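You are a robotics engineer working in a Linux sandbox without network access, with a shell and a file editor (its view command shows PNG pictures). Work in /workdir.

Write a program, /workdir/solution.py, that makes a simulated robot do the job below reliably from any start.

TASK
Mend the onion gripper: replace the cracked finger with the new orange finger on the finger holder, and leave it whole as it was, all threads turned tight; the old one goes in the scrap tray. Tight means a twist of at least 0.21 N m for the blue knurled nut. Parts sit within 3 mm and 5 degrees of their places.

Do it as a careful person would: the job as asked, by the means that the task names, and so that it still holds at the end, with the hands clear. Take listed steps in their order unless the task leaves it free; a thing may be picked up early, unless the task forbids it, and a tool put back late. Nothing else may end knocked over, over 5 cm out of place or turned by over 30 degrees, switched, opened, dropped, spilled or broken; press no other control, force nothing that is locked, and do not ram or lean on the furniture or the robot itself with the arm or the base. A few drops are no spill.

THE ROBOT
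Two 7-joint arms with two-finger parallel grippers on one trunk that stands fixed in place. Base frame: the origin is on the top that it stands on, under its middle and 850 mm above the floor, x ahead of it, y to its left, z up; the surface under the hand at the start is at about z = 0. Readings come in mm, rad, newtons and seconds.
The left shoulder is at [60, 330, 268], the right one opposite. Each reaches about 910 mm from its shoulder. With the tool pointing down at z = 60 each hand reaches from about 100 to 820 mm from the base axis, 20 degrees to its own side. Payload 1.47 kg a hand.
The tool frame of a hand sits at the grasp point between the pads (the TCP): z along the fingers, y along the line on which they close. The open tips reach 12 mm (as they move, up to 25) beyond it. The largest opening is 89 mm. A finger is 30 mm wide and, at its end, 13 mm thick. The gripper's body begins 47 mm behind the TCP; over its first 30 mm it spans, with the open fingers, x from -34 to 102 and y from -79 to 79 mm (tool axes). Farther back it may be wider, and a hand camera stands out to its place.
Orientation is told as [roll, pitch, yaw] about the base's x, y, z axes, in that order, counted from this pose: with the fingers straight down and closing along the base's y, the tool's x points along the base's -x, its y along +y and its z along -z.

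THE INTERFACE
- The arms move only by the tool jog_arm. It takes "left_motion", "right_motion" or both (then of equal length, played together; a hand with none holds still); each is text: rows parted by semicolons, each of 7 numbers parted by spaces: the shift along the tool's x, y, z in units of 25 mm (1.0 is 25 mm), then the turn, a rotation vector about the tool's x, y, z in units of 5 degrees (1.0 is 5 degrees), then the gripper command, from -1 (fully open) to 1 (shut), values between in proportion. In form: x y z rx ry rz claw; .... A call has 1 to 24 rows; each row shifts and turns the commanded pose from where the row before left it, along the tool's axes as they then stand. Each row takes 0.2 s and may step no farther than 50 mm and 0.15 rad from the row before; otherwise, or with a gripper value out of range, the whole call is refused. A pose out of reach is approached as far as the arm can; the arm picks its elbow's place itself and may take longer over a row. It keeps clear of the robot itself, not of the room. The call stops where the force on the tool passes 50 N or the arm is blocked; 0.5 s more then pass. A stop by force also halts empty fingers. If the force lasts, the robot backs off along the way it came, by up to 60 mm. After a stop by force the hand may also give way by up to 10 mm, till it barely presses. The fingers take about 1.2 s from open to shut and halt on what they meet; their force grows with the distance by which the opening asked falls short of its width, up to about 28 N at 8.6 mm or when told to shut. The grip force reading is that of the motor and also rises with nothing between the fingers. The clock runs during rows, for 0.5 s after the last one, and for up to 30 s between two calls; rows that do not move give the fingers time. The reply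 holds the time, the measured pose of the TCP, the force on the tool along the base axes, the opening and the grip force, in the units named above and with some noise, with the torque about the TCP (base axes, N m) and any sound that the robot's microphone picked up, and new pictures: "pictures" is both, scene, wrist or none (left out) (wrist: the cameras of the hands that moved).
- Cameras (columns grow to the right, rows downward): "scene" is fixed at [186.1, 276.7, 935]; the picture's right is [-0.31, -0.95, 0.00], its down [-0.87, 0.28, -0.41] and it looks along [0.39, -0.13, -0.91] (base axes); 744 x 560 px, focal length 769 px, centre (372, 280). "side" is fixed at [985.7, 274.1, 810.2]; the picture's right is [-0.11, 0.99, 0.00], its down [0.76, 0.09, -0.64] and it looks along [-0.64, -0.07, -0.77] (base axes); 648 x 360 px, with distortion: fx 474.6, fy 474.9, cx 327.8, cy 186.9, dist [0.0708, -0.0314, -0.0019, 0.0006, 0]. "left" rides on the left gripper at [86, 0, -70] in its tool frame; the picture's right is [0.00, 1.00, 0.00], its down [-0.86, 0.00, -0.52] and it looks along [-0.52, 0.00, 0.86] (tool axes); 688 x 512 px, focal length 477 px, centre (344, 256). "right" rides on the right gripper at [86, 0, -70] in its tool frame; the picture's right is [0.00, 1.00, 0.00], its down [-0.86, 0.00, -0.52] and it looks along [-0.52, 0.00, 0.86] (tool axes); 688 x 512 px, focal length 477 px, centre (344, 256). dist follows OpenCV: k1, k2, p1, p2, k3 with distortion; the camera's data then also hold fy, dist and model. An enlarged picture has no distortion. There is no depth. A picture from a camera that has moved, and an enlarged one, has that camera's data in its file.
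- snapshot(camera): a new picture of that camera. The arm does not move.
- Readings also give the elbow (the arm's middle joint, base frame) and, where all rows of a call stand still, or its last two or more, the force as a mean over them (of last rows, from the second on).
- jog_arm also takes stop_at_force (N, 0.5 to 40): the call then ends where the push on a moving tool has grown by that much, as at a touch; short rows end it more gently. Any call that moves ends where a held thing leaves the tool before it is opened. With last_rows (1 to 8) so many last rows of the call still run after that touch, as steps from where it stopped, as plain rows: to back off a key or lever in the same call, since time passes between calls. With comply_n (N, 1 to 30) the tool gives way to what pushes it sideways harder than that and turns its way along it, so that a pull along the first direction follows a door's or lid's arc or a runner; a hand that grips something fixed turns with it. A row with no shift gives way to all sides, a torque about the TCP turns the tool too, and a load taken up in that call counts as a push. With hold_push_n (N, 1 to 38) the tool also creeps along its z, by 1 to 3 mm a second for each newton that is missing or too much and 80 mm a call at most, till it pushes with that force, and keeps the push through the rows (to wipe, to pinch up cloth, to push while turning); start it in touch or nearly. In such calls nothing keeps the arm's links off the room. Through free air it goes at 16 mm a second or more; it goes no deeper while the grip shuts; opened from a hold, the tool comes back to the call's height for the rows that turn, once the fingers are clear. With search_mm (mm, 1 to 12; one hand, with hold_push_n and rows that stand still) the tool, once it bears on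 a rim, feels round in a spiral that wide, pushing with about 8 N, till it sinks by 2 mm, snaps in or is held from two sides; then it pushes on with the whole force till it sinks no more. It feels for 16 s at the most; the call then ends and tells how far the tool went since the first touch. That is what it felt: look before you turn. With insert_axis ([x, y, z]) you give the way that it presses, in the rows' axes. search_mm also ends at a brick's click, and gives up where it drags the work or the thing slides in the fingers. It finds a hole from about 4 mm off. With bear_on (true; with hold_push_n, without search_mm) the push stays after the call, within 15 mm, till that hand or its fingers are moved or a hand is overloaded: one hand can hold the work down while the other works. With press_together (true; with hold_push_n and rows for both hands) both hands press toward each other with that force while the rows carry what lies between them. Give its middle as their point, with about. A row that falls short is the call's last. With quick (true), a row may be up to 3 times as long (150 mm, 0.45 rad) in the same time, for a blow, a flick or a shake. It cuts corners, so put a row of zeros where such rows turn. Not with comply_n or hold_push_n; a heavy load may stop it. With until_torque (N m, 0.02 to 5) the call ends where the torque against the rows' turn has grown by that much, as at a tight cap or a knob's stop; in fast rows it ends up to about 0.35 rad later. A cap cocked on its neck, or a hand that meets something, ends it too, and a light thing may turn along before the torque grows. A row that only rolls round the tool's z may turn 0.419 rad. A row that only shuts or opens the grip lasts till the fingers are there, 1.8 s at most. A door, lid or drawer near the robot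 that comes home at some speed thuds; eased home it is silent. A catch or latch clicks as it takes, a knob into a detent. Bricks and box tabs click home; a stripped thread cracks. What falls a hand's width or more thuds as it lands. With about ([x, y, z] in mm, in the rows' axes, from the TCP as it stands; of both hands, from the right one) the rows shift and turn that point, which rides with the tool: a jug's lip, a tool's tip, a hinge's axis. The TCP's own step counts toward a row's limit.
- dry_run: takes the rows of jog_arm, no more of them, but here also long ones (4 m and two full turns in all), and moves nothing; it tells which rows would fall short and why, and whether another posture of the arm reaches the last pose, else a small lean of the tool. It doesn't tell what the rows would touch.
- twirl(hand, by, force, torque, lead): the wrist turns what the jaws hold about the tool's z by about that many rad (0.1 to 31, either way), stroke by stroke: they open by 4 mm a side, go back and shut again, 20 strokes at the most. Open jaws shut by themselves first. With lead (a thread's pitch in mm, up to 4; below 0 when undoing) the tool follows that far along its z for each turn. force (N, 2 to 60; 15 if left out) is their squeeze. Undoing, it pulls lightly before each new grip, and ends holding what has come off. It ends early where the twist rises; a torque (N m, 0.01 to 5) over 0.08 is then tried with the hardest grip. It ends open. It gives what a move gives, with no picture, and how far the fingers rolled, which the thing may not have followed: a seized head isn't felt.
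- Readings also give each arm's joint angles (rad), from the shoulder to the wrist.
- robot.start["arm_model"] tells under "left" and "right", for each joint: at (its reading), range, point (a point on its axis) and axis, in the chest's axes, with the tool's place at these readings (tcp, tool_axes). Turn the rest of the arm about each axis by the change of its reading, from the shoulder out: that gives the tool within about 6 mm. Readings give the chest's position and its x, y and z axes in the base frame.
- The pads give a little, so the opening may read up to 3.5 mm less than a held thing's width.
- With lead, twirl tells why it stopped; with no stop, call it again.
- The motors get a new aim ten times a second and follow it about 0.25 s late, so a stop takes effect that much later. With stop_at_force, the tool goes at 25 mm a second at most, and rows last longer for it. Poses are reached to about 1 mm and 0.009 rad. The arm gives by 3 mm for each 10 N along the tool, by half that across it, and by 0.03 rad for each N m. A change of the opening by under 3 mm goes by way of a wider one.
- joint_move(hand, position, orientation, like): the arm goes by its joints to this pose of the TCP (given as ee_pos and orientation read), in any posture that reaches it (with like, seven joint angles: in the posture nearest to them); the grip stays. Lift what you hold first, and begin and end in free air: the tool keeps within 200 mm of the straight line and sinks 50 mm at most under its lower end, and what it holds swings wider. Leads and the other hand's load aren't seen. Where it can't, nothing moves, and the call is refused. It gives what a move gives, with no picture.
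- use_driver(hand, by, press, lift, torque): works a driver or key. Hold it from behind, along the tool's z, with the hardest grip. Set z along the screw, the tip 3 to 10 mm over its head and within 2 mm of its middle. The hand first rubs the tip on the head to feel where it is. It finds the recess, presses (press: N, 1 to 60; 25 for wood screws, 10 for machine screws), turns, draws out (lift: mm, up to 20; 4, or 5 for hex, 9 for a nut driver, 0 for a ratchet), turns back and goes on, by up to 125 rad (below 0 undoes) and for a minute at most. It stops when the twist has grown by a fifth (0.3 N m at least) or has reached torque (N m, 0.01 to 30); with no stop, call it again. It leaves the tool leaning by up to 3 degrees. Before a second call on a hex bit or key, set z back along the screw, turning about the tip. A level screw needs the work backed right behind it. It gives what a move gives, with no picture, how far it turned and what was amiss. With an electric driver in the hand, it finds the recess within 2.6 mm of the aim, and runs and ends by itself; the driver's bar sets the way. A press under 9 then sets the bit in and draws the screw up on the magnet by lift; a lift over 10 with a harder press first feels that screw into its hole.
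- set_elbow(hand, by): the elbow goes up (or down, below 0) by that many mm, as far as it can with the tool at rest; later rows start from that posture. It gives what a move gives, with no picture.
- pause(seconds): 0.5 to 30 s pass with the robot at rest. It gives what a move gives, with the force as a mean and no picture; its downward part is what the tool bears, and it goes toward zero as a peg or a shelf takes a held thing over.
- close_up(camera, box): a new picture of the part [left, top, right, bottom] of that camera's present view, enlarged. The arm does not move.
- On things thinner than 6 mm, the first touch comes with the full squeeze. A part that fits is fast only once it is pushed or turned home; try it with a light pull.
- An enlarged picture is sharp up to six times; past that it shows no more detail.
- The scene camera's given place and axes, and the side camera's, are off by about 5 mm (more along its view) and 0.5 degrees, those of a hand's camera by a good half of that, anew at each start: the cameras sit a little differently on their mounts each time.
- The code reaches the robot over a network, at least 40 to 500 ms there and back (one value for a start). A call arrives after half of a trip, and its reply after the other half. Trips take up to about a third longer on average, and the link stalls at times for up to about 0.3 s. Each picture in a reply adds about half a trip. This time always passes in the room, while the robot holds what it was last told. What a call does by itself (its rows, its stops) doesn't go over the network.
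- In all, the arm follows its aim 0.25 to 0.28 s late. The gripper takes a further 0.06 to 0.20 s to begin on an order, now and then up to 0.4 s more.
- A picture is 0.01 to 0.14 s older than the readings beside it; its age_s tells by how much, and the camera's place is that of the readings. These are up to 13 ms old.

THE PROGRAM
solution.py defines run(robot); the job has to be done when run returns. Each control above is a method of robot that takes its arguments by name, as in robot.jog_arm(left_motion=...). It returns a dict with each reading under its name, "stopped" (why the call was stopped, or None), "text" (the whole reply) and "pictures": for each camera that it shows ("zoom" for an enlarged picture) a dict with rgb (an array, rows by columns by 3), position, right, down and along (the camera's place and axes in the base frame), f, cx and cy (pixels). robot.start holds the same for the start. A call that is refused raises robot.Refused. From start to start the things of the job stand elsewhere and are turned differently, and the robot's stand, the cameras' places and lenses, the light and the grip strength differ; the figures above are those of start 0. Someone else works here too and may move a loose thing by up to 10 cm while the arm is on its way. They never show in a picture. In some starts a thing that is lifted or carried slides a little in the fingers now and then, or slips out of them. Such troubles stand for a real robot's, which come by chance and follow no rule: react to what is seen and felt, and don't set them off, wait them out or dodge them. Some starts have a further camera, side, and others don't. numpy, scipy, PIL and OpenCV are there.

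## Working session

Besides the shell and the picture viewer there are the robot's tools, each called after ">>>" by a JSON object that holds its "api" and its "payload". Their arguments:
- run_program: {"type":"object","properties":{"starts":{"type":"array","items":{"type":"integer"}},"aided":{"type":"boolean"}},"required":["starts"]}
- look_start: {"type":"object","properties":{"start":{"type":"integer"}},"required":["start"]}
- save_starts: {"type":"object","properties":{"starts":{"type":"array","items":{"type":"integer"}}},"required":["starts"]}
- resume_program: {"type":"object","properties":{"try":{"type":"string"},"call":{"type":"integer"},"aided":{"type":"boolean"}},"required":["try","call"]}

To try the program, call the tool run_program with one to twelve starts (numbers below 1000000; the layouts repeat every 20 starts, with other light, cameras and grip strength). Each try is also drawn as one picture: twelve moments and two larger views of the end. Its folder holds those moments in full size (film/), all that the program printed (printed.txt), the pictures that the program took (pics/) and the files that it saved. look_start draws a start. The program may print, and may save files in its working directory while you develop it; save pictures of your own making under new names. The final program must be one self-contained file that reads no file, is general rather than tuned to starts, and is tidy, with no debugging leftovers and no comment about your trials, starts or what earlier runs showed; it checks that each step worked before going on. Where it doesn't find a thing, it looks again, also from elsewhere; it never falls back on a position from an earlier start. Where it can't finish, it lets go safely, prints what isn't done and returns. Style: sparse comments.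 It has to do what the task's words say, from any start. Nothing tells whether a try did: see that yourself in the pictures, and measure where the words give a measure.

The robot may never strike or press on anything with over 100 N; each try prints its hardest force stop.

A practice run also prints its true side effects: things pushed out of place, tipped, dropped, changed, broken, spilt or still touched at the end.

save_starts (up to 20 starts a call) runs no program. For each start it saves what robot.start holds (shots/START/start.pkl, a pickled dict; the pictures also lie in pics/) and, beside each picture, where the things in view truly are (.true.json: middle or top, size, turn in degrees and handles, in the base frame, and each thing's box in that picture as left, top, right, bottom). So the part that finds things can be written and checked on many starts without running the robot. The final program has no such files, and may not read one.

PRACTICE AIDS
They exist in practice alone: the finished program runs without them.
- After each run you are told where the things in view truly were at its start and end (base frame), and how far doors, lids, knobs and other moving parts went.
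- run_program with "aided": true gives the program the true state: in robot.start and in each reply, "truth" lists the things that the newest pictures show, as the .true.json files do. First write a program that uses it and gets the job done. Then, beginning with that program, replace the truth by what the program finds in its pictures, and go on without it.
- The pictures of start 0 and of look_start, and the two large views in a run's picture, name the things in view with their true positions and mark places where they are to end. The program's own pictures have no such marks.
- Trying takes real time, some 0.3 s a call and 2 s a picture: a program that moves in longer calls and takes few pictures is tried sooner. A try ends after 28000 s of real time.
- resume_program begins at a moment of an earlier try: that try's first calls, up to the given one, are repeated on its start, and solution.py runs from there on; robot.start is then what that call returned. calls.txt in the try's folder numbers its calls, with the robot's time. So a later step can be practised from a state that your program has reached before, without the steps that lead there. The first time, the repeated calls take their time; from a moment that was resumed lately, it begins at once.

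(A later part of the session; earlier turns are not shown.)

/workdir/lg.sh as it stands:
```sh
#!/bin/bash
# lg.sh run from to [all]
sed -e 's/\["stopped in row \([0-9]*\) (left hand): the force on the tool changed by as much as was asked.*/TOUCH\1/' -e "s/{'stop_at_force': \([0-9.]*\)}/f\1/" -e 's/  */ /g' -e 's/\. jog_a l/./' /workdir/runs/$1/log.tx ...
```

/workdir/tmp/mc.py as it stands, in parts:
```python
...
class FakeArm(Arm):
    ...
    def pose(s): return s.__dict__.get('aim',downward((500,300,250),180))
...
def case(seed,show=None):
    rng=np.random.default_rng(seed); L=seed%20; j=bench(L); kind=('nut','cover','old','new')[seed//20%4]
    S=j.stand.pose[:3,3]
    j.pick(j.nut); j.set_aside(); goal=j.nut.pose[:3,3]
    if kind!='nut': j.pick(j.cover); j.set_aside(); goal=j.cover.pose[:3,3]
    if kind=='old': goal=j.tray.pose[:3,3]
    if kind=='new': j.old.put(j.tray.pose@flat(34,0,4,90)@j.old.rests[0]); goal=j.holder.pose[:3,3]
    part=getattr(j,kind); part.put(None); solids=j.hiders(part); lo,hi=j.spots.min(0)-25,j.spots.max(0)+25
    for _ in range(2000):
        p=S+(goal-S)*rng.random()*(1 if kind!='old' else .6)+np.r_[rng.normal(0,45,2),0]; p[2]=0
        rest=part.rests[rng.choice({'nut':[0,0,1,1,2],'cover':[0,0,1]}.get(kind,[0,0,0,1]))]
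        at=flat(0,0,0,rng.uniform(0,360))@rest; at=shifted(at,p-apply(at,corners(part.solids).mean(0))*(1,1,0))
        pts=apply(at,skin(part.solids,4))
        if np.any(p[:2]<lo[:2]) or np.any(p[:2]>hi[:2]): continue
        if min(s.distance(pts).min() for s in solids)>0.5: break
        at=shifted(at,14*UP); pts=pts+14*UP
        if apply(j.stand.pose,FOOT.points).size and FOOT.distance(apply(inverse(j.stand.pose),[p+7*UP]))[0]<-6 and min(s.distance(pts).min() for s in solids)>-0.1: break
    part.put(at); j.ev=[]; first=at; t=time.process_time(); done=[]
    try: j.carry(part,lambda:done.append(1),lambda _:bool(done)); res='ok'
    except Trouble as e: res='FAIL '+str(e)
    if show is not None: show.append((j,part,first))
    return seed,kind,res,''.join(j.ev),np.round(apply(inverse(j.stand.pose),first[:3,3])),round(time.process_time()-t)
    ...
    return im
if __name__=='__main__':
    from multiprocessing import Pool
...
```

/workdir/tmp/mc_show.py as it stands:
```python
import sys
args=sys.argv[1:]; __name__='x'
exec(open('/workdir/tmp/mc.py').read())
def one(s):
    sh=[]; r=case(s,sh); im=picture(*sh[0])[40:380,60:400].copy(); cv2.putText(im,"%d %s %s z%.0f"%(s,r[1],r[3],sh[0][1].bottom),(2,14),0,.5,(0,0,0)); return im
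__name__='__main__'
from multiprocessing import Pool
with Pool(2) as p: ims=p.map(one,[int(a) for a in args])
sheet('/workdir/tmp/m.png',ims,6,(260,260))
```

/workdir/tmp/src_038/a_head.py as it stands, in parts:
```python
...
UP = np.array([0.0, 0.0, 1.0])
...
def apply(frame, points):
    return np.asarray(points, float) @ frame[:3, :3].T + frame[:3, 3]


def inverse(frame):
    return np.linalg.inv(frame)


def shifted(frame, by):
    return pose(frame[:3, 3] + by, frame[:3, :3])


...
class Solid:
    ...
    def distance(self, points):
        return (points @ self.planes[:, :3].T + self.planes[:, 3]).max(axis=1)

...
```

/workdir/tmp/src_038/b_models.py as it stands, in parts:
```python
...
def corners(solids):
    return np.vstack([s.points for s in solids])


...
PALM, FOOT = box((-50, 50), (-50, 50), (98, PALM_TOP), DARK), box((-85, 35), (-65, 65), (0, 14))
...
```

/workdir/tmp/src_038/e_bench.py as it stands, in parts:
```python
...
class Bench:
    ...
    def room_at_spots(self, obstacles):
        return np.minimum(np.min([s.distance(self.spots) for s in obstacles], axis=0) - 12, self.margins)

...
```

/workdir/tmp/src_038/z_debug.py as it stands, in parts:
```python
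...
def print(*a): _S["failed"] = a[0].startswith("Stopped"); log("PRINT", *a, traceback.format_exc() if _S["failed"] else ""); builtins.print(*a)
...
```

View /workdir/tmp/m.png

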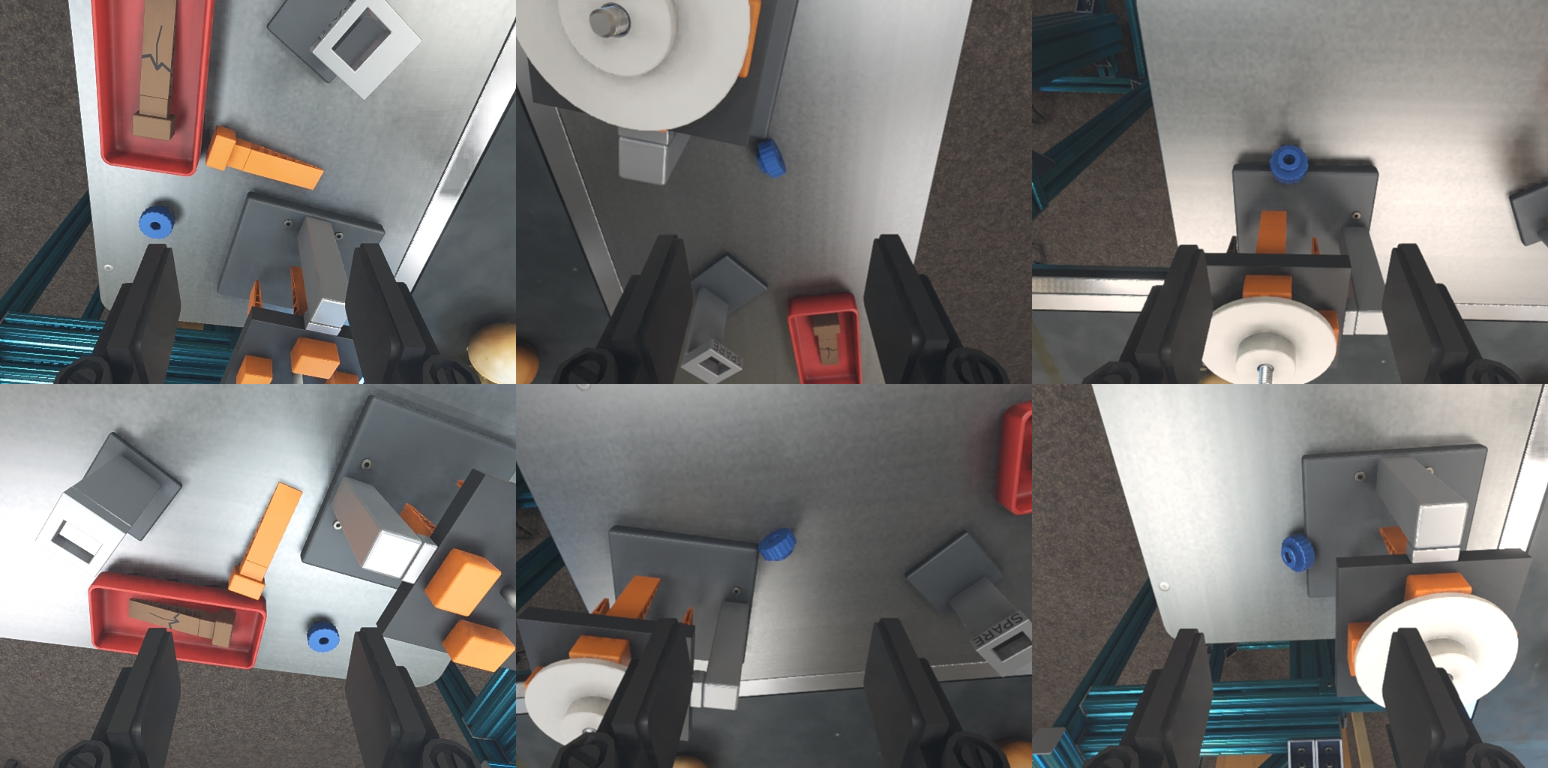

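```bash
cd /workdir; sed -i "s/^if __name__=='__main__':/if sys.argv[0].endswith('mc.py'):/" tmp/mc.py; sed -i "s/; __name__='x'//; /^__name__=/d" tmp/mc_show.py; export OMP_NUM_THREADS=1 OPENBLAS_NUM_THREADS=1; python3 tmp/mc_show.py 12 40 47 48 55 57 60 64 68 70 75 77 79 83 88 89 95 98 99 111 120 121 132 133 135 139 144 151 153 154
```

```text
(no output)
```

View /workdir/tmp/m.png

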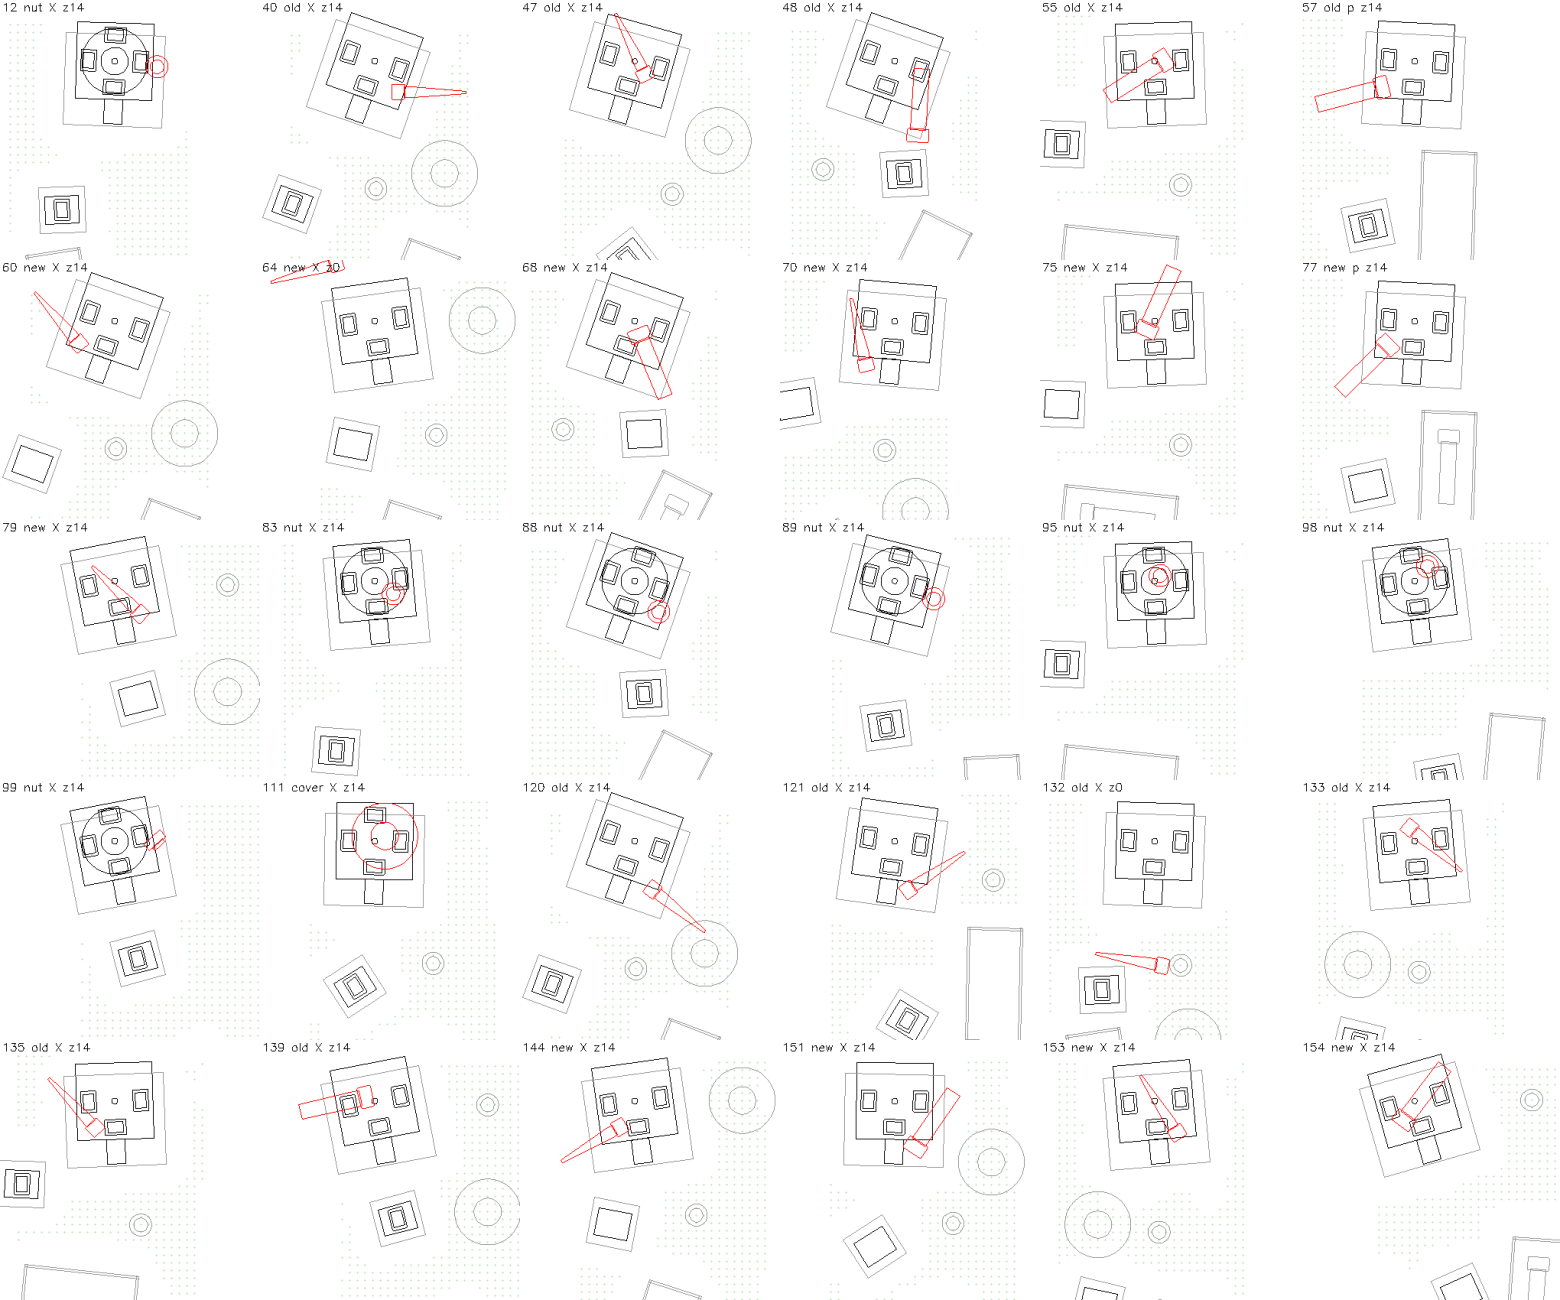

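```bash
cd /workdir; python3 - <<'E'
s=open('tmp/mc.py').read()
s=s.replace("""        if min(s.distance(pts).min() for s in solids)>0.5: break
        at=shifted(at,14*UP); pts=pts+14*UP
        if apply(j.stand.pose,FOOT.points).size and""","""        if min(s.distance(pts).min() for s in solids)>0.5 and np.abs(apply(inverse(j.stand.pose),pts)[:,:2]).max(1).min()>45: break
        at=shifted(at,14*UP); pts=pts+14*UP
        if kind=='nut' and np.abs(apply(inverse(j.stand.pose),p)[:2]).max()>54 and rng.random()<.4 and""")
open('tmp/mc.py','w').write(s)
E
export OMP_NUM_THREADS=1 OPENBLAS_NUM_THREADS=1; time python3 tmp/mc.py 0 400
```

```text
nut 94 / 100 [('pap', 67), ('p', 17), ('dpap', 6), ('X', 4), ('dddddddd', 2), ('ddpap', 2), ('dp', 1), ('ddddddpap', 1)] cpu 1.0
cover 100 / 100 [('p', 64), ('pap', 28), ('padp', 5), ('paddpap', 1), ('paddp', 1), ('dpap', 1)] cpu 0.7
old 84 / 100 [('pap', 45), ('p', 19), ('dpap', 15), ('X', 8), ('dp', 8), ('dddddddd', 1), ('dddpap', 1), ('dddp', 1), ('ddpap', 1), ('dddddX', 1)] cpu 1.0
new 84 / 100 [('pap', 42), ('p', 23), ('dpap', 14), ('X', 9), ('dp', 5), ('ddpap', 3), ('dddpap', 2), ('ddp', 1), ('dddp', 1)] cpu 2.8
fails [12, 40, 41, 47, 55, 57, 64, 75, 132, 135, 151, 153, 155, 165, 204, 215, 224, 235, 237, 247, 255, 280, 295, 300, 307, 315, 317, 335, 337, 361, 362, 366, 372, 375, 380, 391, 395, 399]
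real	5m52.653s
user	10m40.695s
sys	0m44.861s
```

```bash
cd /workdir; export OMP_NUM_THREADS=1 OPENBLAS_NUM_THREADS=1; python3 tmp/mc_show.py 12 40 41 47 55 57 64 75 132 135 151 153 155 165 204 215 224 235 237 247 255 280 295 300 307 315 317 335 337 361 362 366 372 375 380 391
```

```text
(no output)
```

View /workdir/tmp/m.png

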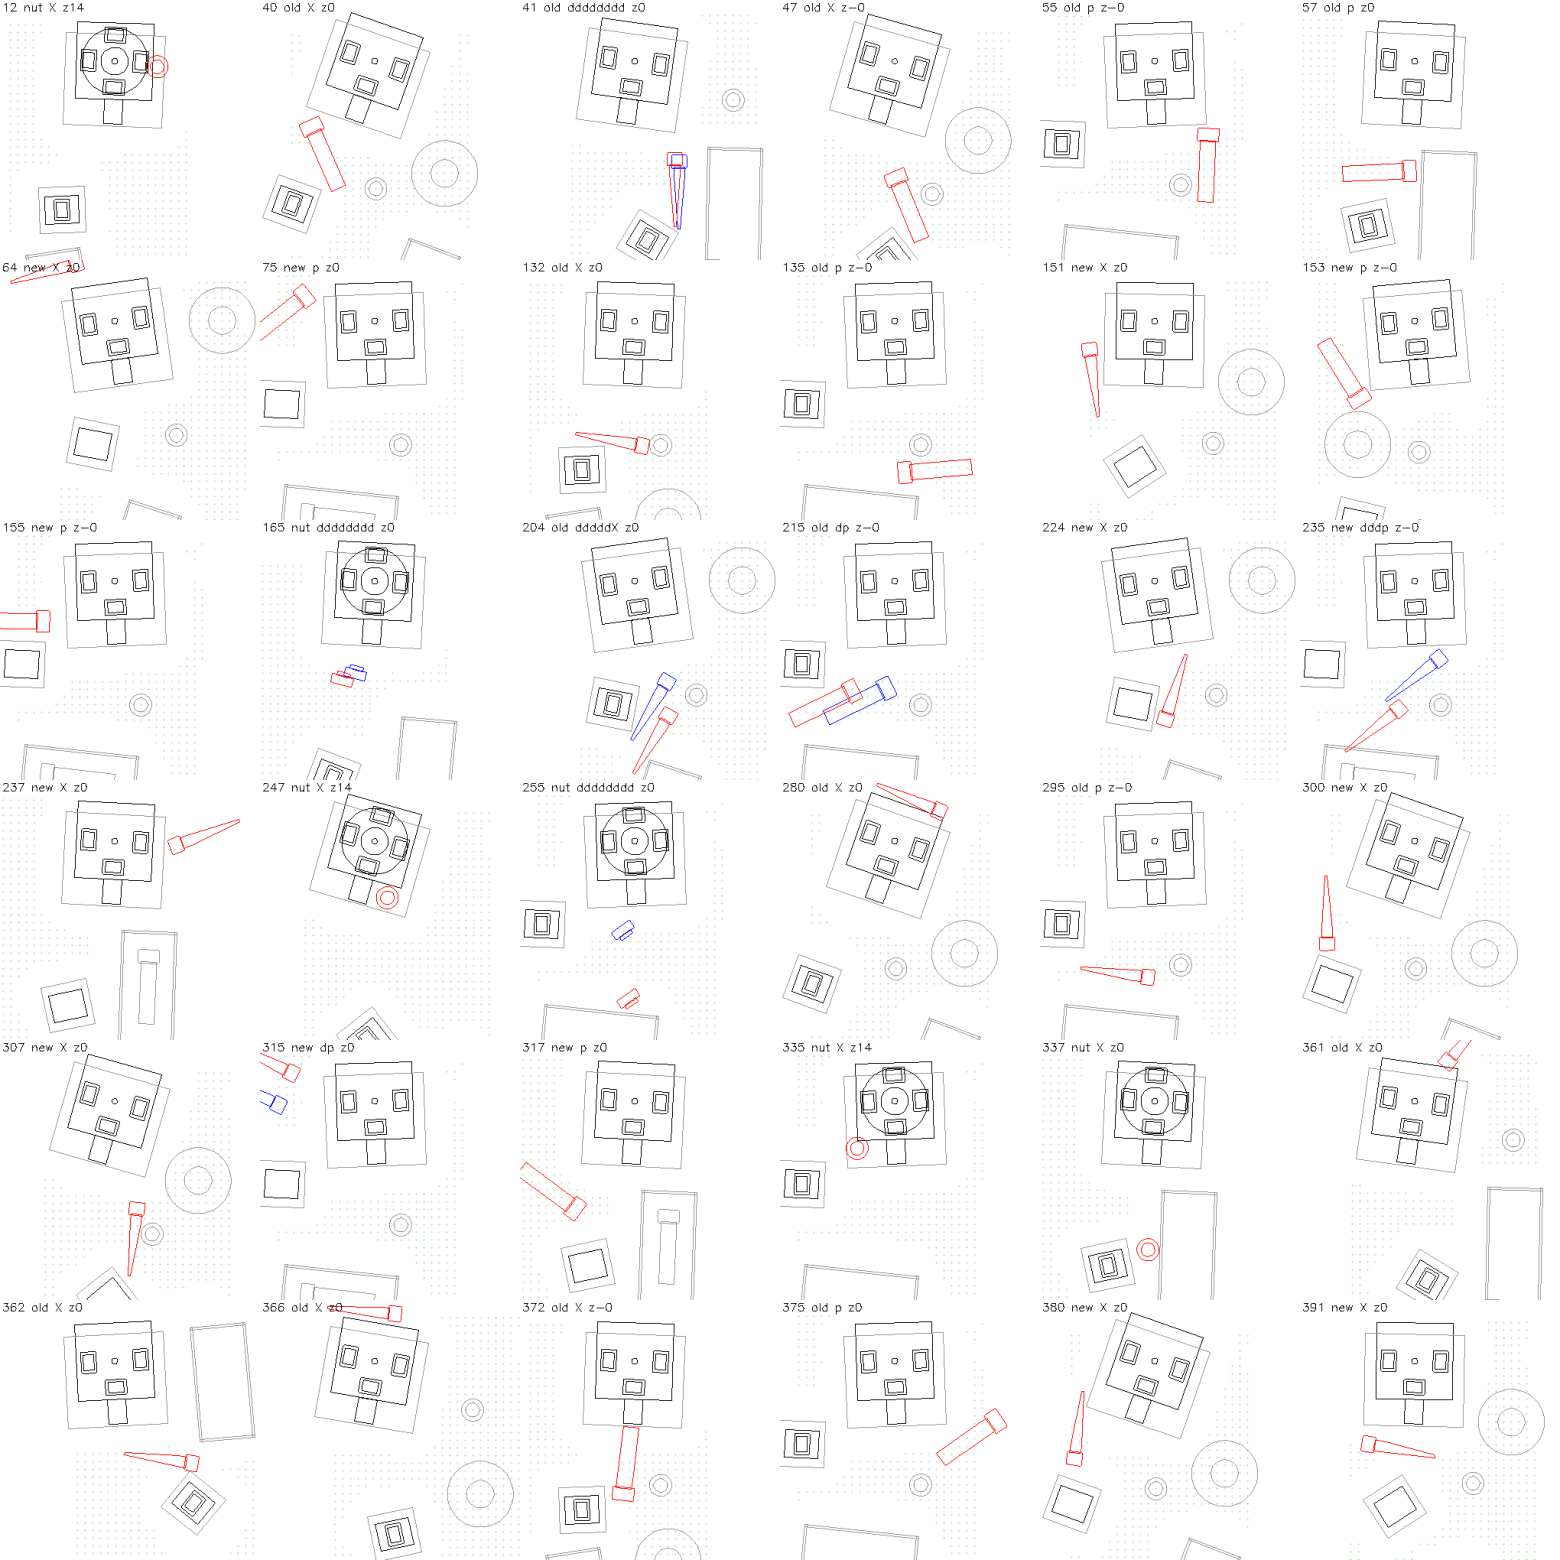

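```bash
cd /workdir; cat > tmp/t.py <<'E'
import sys
exec(open('/workdir/tmp/mc.py').read())
ims=[]
for s in (55,57,75,153,317,295):
    sh=[]; r=case(s,sh); j,part,first=sh[0]
    obstacles=j.obstacles(); reach=np.ptp(corners(part.solids),axis=0).max()/2+(25 if abs(j.slant)>60 else 0)
    room=j.room_at_spots(obstacles)-reach
    print(r,'slant %.0f'%j.slant,'n',(room>-15).sum(),(room>-40).sum(),j.spots[room>-15][:3,:2], j.cover.pose[:2,3])
E
export OMP_NUM_THREADS=1; python3 tmp/t.py; ./lg.sh 037_start217 205 420 160 | grep -v "dry:" | grep -v " \. " | head -40
```

```text
(55, 'old', 'FAIL no place', 'p', array([-107.,  -66.,   10.]), 0) slant -115 n 0 217 [] [551.67 -35.43]
(57, 'old', 'FAIL no place', 'p', array([-144.,    7.,   10.]), 20) slant 138 n 24 276 [[ 619.27 -169.13]
 [ 629.27 -169.13]
 [ 619.27 -159.13]] [ 509.27 -129.13]
(75, 'new', 'FAIL no place', 'p', array([31., 97., 10.]), 0) slant -85 n 0 217 [] [551.67 -35.43]
(153, 'new', 'FAIL no place', 'p', array([-87.,  84.,  10.]), 129) slant -115 n 133 397 [[ 466.9 -228.1]
 [ 476.9 -228.1]
 [ 486.9 -228.1]] [476.9 161.9]
(317, 'new', 'FAIL no place', 'p', array([-140.,   77.,   10.]), 26) slant -85 n 24 276 [[ 619.27 -169.13]
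 [ 629.27 -169.13]
 [ 619.27 -159.13]] [ 509.27 -129.13]
(295, 'old', 'FAIL no place', 'p', array([-176.,   23.,   14.]), 0) slant 84 n 0 217 [] [551.67 -35.43]
 354.2 #207 refit share 0.82 True onion gripper [584.4 318.5 0.0 y87 l0.0] err [ 0.6 0. -0.5] true yaw 178.0 tilt 0
 354.2 #207 measure share 1.00 True new finger [585.6 352.3 107.4 y178 l0.3] err [-0.2 0.4 -0.6] true yaw 177.0 tilt 0
 354.2 #207 > carry cover
 354.2 #207 > pick cover
 366.7 #212 refit share 1.00 True cover [569.0 -128.7 1.0 y61 l1.3] err [-0.2 0.2 0.5] true yaw 151.0 tilt 0
 377.7 #218 > find cover
 383.0 #222 measure share 0.05 False cover [569.0 -128.7 1.0 y61 l1.3] err [-64.2 -27.8 0.5] true yaw 154.0 tilt 0
 383.0 #222 > search cover
 393.8 #228 measure share 1.00 True cover [632.9 -101.1 1.2 y61 l1.6] err [-0.1 -0.4 0.7] true yaw 154.0 tilt 0
 393.8 #228 spot share 1.00 True cover [632.9 -101.1 1.2 y61 l1.6] err [-0.1 -0.4 0.7] true yaw 154.0 tilt 0
 393.8 #296 > drag_out cover
 426.3 #309 > find cover
 432.0 #313 measure share 0.05 False cover [594.2 -78.2 1.2 y61 l1.6] err [-34.9 19.5 0.7] true yaw 154.0 tilt 0
 432.0 #313 > search cover
 445.9 #320 measure share 1.00 True cover [628.8 -99.4 1.4 y61 l1.9] err [-0.2 -1.6 0.9] true yaw 154.0 tilt 0
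 445.9 #320 spot share 1.00 True cover [628.8 -99.4 1.4 y61 l1.9] err [-0.2 -1.6 0.9] true yaw 154.0 tilt 0
 445.9 #320 > pick cover
 445.9 #388 > drag_out cover
```

```bash
cd /workdir; ./lg.sh 037_start217 208 222 200 | grep -v "dry:"; echo ...;  ./lg.sh 037_start217 296 309 200 | grep -v "dry:"; echo ...; ./lg.sh 037_start217 388 480 200 | grep -v "dry:" | head -50; for s in runs/037_start*; do echo -n "$s "; grep -m1 "measure.*True cover" $s/log.txt | sed -e 's/  */ /g' | cut -d' ' -f9-11 | tr '\n' ' '; grep -m1 "measure.*True nut" $s/log.txt | sed -e 's/  */ /g' | cut -d' ' -f9-11; done
```

```text
 356.4 #209 . [619.1, 375.3, 232.4] [ 0.1 -0.4 -145.4] F [0.2, 0.6, -0.3] Tz 0.02 w 50.1 j6 1.3 j7 0.876 el 502 
 360.6 #210 . [566.9, -126.9, 199.4] [ 0.8 0.9 -119. ] F [-0.4, 0.2, -1.0] Tz 0.02 w 50.1 j6 1.5 j7 2.044 el 407 
 366.7 #211 . f4.0 [565.9, -132.6, 82.2] [ 0.7 1. -119. ] F [0.1, -0.1, 0.0] Tz 0.0 w 50.1 j6 1.3 j7 2.117 el 378 
 366.7 #212 refit share 1.00 True cover [569.0 -128.7 1.0 y61 l1.3] err [-0.2 0.2 0.5] true yaw 151.0 tilt 0
 369.2 #213 . f4.0 [567.3, -132.0, 51.7] [ 0.7 1. -119. ] F [-0.1, 0.3, 0.2] Tz -0.01 w 50.1 j6 1.2 j7 2.133 el 364 
 370.6 #214 . f4.0 [568.0, -129.6, 36.7] [ 0.7 1. -119. ] F [-0.6, 0.0, 0.4] Tz 0.02 w 50.1 j6 1.2 j7 2.135 el 355 
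 371.8 #215 . f4.0 [568.0, -128.0, 31.7] [ 0.7 1. -119. ] F [0.0, -0.6, -0.6] Tz 0.03 w 50.1 j6 1.2 j7 2.136 el 359 
 373.4 #216 . [568.3, -127.6, 31.5] [ 0.7 1. -119. ] F [0.8, -0.4, 0.9] Tz -0.01 w 0.0 j6 1.2 j7 2.136 el 359 
 374.9 #217 . [568.2, -127.6, 31.5] [ 0.7 1. -119. ] F [-0.5, -0.1, 0.4] Tz -0.01 w 49.5 j6 1.2 j7 2.136 el 359 
 377.7 #218 . f12 [567.4, -130.1, 80.4] [ 0.7 1. -119. ] F [-0.5, 0.0, 0.6] Tz 0.0 w 49.5 j6 1.3 j7 2.117 el 375 
 377.7 #218 > find cover
 379.6 #219 . [585.9, -93.9, 201.4] [ -0.1 -0.1 -128.7] F [0.6, 0.7, -0.8] Tz 0.0 w 49.5 j6 1.5 j7 1.826 el 408 
 383.0 #221 . [561.2, -124.5, 199.9] [ 0. 0.1 137.9] F [0.2, -0.6, -0.2] Tz 0.0 w 49.5 j6 1.6 j7 0.309 el 392 
 383.0 #222 measure share 0.05 False cover [569.0 -128.7 1.0 y61 l1.3] err [-64.2 -27.8 0.5] true yaw 154.0 tilt 0
 383.0 #222 > search cover
...
 393.8 #296 > drag_out cover
 406.0 #301 . [601.2, -75.1, 201.8] [ -0.1 0.2 143.3] F [-0.6, 0.1, 0.2] Tz -0.03 w 0.0 j6 1.6 j7 0.305 el 402 
 407.4 #302 . [638.5, -102.3, 205.0] [ -0.2 19.9 149.9] F [0.1, 0.4, -0.4] Tz 0.0 w 0.0 j6 1.1 j7 0.572 el 419 
 409.0 #303 . set_e l {'hand': 'left', 'by': 300} [639.3, -101.8, 206.0] [ 0. 20.1 149.9] F [0.1, 0.3, -0.1] Tz -0.03 w 0.0 j6 0.9 j7 0.253 el 465 ['left hand out of reach, approached as far as the ar
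 414.4 #304 . f4.0 [639.0, -102.6, 88.7] [ 0. 20. 149.8] F [-0.5, -0.2, 0.0] Tz 0.0 w 0.0 j6 0.6 j7 0.3 el 434 
 416.0 #305 . f4.0 [639.7, -102.1, 63.4] [ 0. 20. 149.8] F [-0.2, -1.3, 0.2] Tz 0.02 w 0.0 j6 0.6 j7 0.309 el 422 
 419.7 #306 . f2 [638.3, -102.1, 45.1] [ 0. 20. 149.8] F [-0.3, -0.1, 0.3] Tz 0.0 w 0.0 j6 0.5 j7 0.319 el 417 TOUCH15
 422.9 #307 . f10 [599.0, -79.4, 44.5] [ 0. 20.1 149.8] F [-0.3, -0.5, -0.5] Tz 0.01 w 0.0 j6 0.4 j7 0.367 el 452 
 424.5 #308 . f12.0 [599.5, -79.2, 68.9] [ 0. 20.1 149.8] F [-0.1, -1.0, 0.4] Tz 0.02 w 0.0 j6 0.5 j7 0.349 el 463 
 426.3 #309 . [599.4, -79.3, 68.4] [ 0. 20. 149.8] F [-0.2, -0.1, -0.4] Tz -0.03 w 59.9 j6 0.5 j7 0.349 el 461 
 426.3 #309 > find cover
...
 445.9 #388 > drag_out cover
 465.1 #435 . [598.7, -77.1, 200.8] [ 0. -0.1 142.9] F [0.1, -0.4, -0.9] Tz -0.04 w 0.0 j6 1.4 j7 0.079 el 431 
 467.8 #436 . [632.7, -96.1, 203.7] [ 0. 19.8 -153.1] F [0.0, 1.1, -0.8] Tz -0.01 w 0.0 j6 1.3 j7 1.29 el 423 
 468.7 #437 . set_e l {'hand': 'left', 'by': 300} [632.7, -96.3, 204.3] [ 0. 19.8 -153. ] F [1.0, -0.5, -0.9] Tz -0.01 w 0.0 j6 1.3 j7 1.29 el 423 ['left hand out of reach, approached as far as the ar
 474.1 #438 . f4.0 [632.5, -97.2, 87.0] [ 0. 19.8 -153. ] F [-0.5, 0.5, 0.1] Tz -0.01 w 0.0 j6 1.0 j7 1.375 el 402 
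 475.7 #439 . f4.0 [631.8, -97.6, 61.6] [ 0. 19.8 -153. ] F [0.0, 0.2, -0.3] Tz 0.03 w 0.0 j6 1.0 j7 1.393 el 395 
 479.2 #440 . f2 [632.4, -97.7, 45.0] [ 0. 19.8 -153. ] F [-0.1, -0.3, 0.3] Tz 0.0 w 0.0 j6 0.9 j7 1.401 el 384 TOUCH15
 482.5 #441 . f10 [591.8, -117.6, 44.8] [ 0.1 19.8 -153. ] F [0.4, -0.4, 2.3] Tz 0.01 w 0.0 j6 0.9 j7 1.482 el 405 
 484.3 #442 . f12.0 [591.6, -118.9, 67.4] [ 0.1 19.8 -153. ] F [0.3, 0.4, -0.2] Tz 0.01 w 0.0 j6 0.9 j7 1.468 el 412 
 486.1 #443 . [591.5, -118.8, 67.4] [ 0.1 19.8 -153. ] F [0.7, -0.4, 0.3] Tz 0.01 w 59.5 j6 0.9 j7 1.468 el 412 
 486.1 #443 > find cover
 488.4 #444 . [593.1, -82.0, 203.0] [ 0.2 0. -157.8] F [-0.6, 0.4, 0.1] Tz 0.02 w 59.5 j6 1.4 j7 1.075 el 434 
 491.7 #446 . [559.7, -121.8, 199.8] [ 0. 0.1 107.6] F [-0.2, 0.4, 0.3] Tz 0.02 w 59.5 j6 1.4 j7 -0.417 el 432 
 491.7 #447 measure share 0.91 True cover [598.6 -113.6 0.8 y61 l1.1] err [-0.5 -0.5 0.3] true yaw 154.0 tilt 0
 491.7 #447 > pick cover
 493.7 #449 . [559.6, -121.9, 199.9] [ 0.1 0.1 107.8] F [-0.1, -0.3, 0.0] Tz -0.01 w 49.8 j6 1.4 j7 -0.414 el 432 
 498.0 #450 . [595.4, -112.9, 199.4] [ 0.5 -0.6 -119.3] F [0.7, -0.2, -0.5] Tz -0.02 w 49.8 j6 1.5 j7 1.744 el 395 
 503.4 #451 . f4.0 [595.5, -111.9, 80.4] [ 0.6 -0.6 -119.3] F [-0.2, 0.1, 0.9] Tz 0.0 w 49.8 j6 1.1 j7 1.735 el 392 
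 503.4 #452 refit share 0.86 True cover [599.0 -113.3 0.8 y61 l1.1] err [-0. -0.1 0.3] true yaw 154.0 tilt 0
 505.9 #453 . f4.0 [595.8, -111.6, 51.0] [ 0.5 -0.6 -119.3] F [-0.3, 0.8, -0.1] Tz 0.0 w 49.8 j6 1.1 j7 1.733 el 381 
 507.2 #454 . f4.0 [598.9, -112.7, 35.9] [ 0.6 -0.6 -119.3] F [-0.4, 0.0, -0.1] Tz 0.0 w 49.8 j6 1.1 j7 1.731 el 374 
 508.2 #455 . f4.0 [597.8, -113.2, 30.5] [ 0.6 -0.6 -119.3] F [0.5, -0.2, -0.1] Tz 0.03 w 49.8 j6 1.1 j7 1.733 el 368 
 509.6 #456 . [597.9, -113.2, 30.5] [ 0.7 -0.6 -119.3] F [1.0, 0.2, -0.2] Tz 0.02 w 36.1 j6 1.1 j7 1.733 el 373 
 512.9 #457 . f12 [597.3, -112.3, 84.7] [ 0.6 -0.6 -119.3] F [-0.5, 0.7, -0.9] Tz 0.02 w 36.1 j6 1.2 j7 1.733 el 392 
 512.9 #457 > fit_in
 512.9 #457 > line_up
 512.9 #458 check_hold share 0.81 held [-1.0 -0.0 -30.3 y-180 l0.8] cover [597.9 -111.8 54.4 y61 l0.3] err [-0.1 0.2 -0.1] true yaw 154.0 tilt 0
 512.9 #459 > locate onion gripper
 518.6 #460 . [594.8, 4.3, 228.3] [ 0.5 -0.7 -112.3] F [0.7, -0.1, -1.9] Tz 0.04 w 36.1 j6 1.3 j7 1.717 el 491 
 524.0 #461 . [587.4, 233.7, 274.9] [ 0.1 -0.1 -98. ] F [0.0, -0.8, 0.0] Tz -0.02 w 36.1 j6 1.3 j7 1.585 el 544 
 526.4 #462 . [584.4, 318.5, 293.0] [ -0.3 -0.2 -92.8] F [-1.0, 0.1, 0.6] Tz -0.02 w 36.1 j6 1.3 j7 1.513 el 547 
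 526.4 #463 refit share 0.89 True onion gripper [584.3 318.4 0.0 y87 l0.0] err [ 0.5 -0.1 -0.5] true yaw 178.0 tilt 0
 529.5 #464 . [583.6, 317.9, 204.5] [ 0.3 -0.4 -92.8] F [0.3, 0.2, -0.9] Tz 0.0 w 36.1 j6 1.1 j7 1.501 el 546 
 530.4 #465 . f4.0 [582.1, 318.0, 197.9] [ 0.3 -0.4 -92.8] F [-0.2, 0.8, -0.7] Tz -0.03 w 36.1 j6 1.1 j7 1.499 el 545 
 530.4 #466 refit share 0.94 True onion gripper [584.1 318.4 0.0 y87 l0.0] err [ 0.3 -0.1 -0.5] true yaw 178.0 tilt 0
 530.4 #467 check_hold share 0.91 held [-1.0 -0.3 -29.8 y-180 l0.6] cover [582.0 318.8 168.1 y87 l0.2] err [ 0.1 -0.2 0.6] true yaw -180.0 tilt 0
 530.4 #467 refit share 0.95 True onion gripper [584.1 318.4 0.0 y87 l0.0] err [ 0.2 -0.1 -0.5] true yaw 178.0 tilt 0
 532.6 #468 . f4.0 [582.6, 318.1, 190.7] [ 0.3 -0.4 -93.3] F [-0.3, 0.2, 0.4] Tz 0.02 w 36.1 j6 1.0 j7 1.491 el 544 
 533.4 #469 . f4.0 [583.5, 317.7, 188.7] [ 0.3 -0.4 -93.3] F [-0.8, 0.0, -0.7] Tz -0.02 w 36.1 j6 1.0 j7 1.489 el 544 
 534.1 #470 . f4.0 [584.2, 317.7, 185.7] [ 0.3 -0.4 -93.3] F [-0.1, -0.4, -0.1] Tz -0.02 w 36.1 j6 1.0 j7 1.489 el 544 
 536.1 #471 . f3 [584.4, 317.8, 175.7] [ 0.3 -0.4 -93.3] F [1.0, -0.3, -0.9] Tz -0.03 w 36.1 j6 1.0 j7 1.485 el 542 
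 537.6 #472 . f6 [584.3, 317.6, 171.7] [ 0.3 -0.4 -93.3] F [-1.2, 0.7, -0.2] Tz 0.0 w 36.1 j6 1.0 j7 1.484 el 543 TOUCH4
 538.9 #473 . f6 [584.3, 317.6, 171.7] [ 0.3 -0.4 -93.3] F [-0.9, 0.5, -0.2] Tz 0.04 w 36.1 j6 1.0 j7 1.484 el 543 TOUCH3
 543.9 #474 . {'hold_push_n': 5, 'search_mm': 3} [583.9, 316.7, 154.6] [ 0.7 -0.5 -93.4] F [-0.6, -0.2, 1.1] Tz 0.03 w 36.1 j6 0.9 j7 1.478 el 539 ['the left tool went since the first touch: [-0.5, -0
 545.1 #475 . [583.9, 316.7, 154.5] [ 0.7 -0.5 -93.4] F [-0.1, 0.1, -0.3] Tz 0.02 w 50.0 j6 0.9 j7 1.478 el 539 
 546.9 #476 . f12.0 [584.2, 316.6, 180.3] [ 0.7 -0.5 -93.4] F [-0.5, 0.1, -0.1] Tz 0.04 w 50.0 j6 1.0 j7 1.487 el 540 
 546.9 #476 > find cover
 548.3 #477 . [586.2, 357.1, 238.7] [ 0.1 -0.2 -86.9] F [-0.7, 1.5, 0.2] Tz 0.01 w 50.0 j6 1.2 j7 1.532 el 549 
 551.7 #479 . [625.2, 317.5, 237.9] [ 0. -0.1 178.8] F [0.7, 0.5, 0.9] Tz -0.02 w 50.0 j6 1.2 j7 -0.016 el 530 
 551.7 #480 refit share 0.85 True onion gripper [584.1 317.7 0.0 y87 l0.0] err [ 0.4 -0.8 -0.5] true yaw 178.0 tilt 0
runs/037_start210 [613.1 109.7 0.6 [592.9 200.0 0.0
runs/037_start211 [638.1 280.8 1.2 [588.2 210.6 0.0
runs/037_start212 [620.1 118.6 0.9 [599.9 217.3 0.1
runs/037_start213 [629.8 171.1 1.2 [547.0 159.6 0.0
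runs/037_start214 [301.5 97.6 1.2 [368.9 515.4 0.1
runs/037_start215 [550.8 -34.0 1.0 [581.1 205.6 0.0
runs/037_start216 [634.9 340.7 1.4 [574.1 210.9 0.0
runs/037_start217 [568.9 -129.2 1.0 [538.0 -19.3 0.1
runs/037_start218 [489.1 -58.5 0.7 [579.9 379.6 0.0
runs/037_start219 [486.0 126.0 1.2 [546.4 236.4 0.1
runs/037_start223 [576.6 201.4 19.2 [602.0 222.4 0.0
runs/037_start226 [605.0 209.9 1.0 [606.4 309.6 0.0
```

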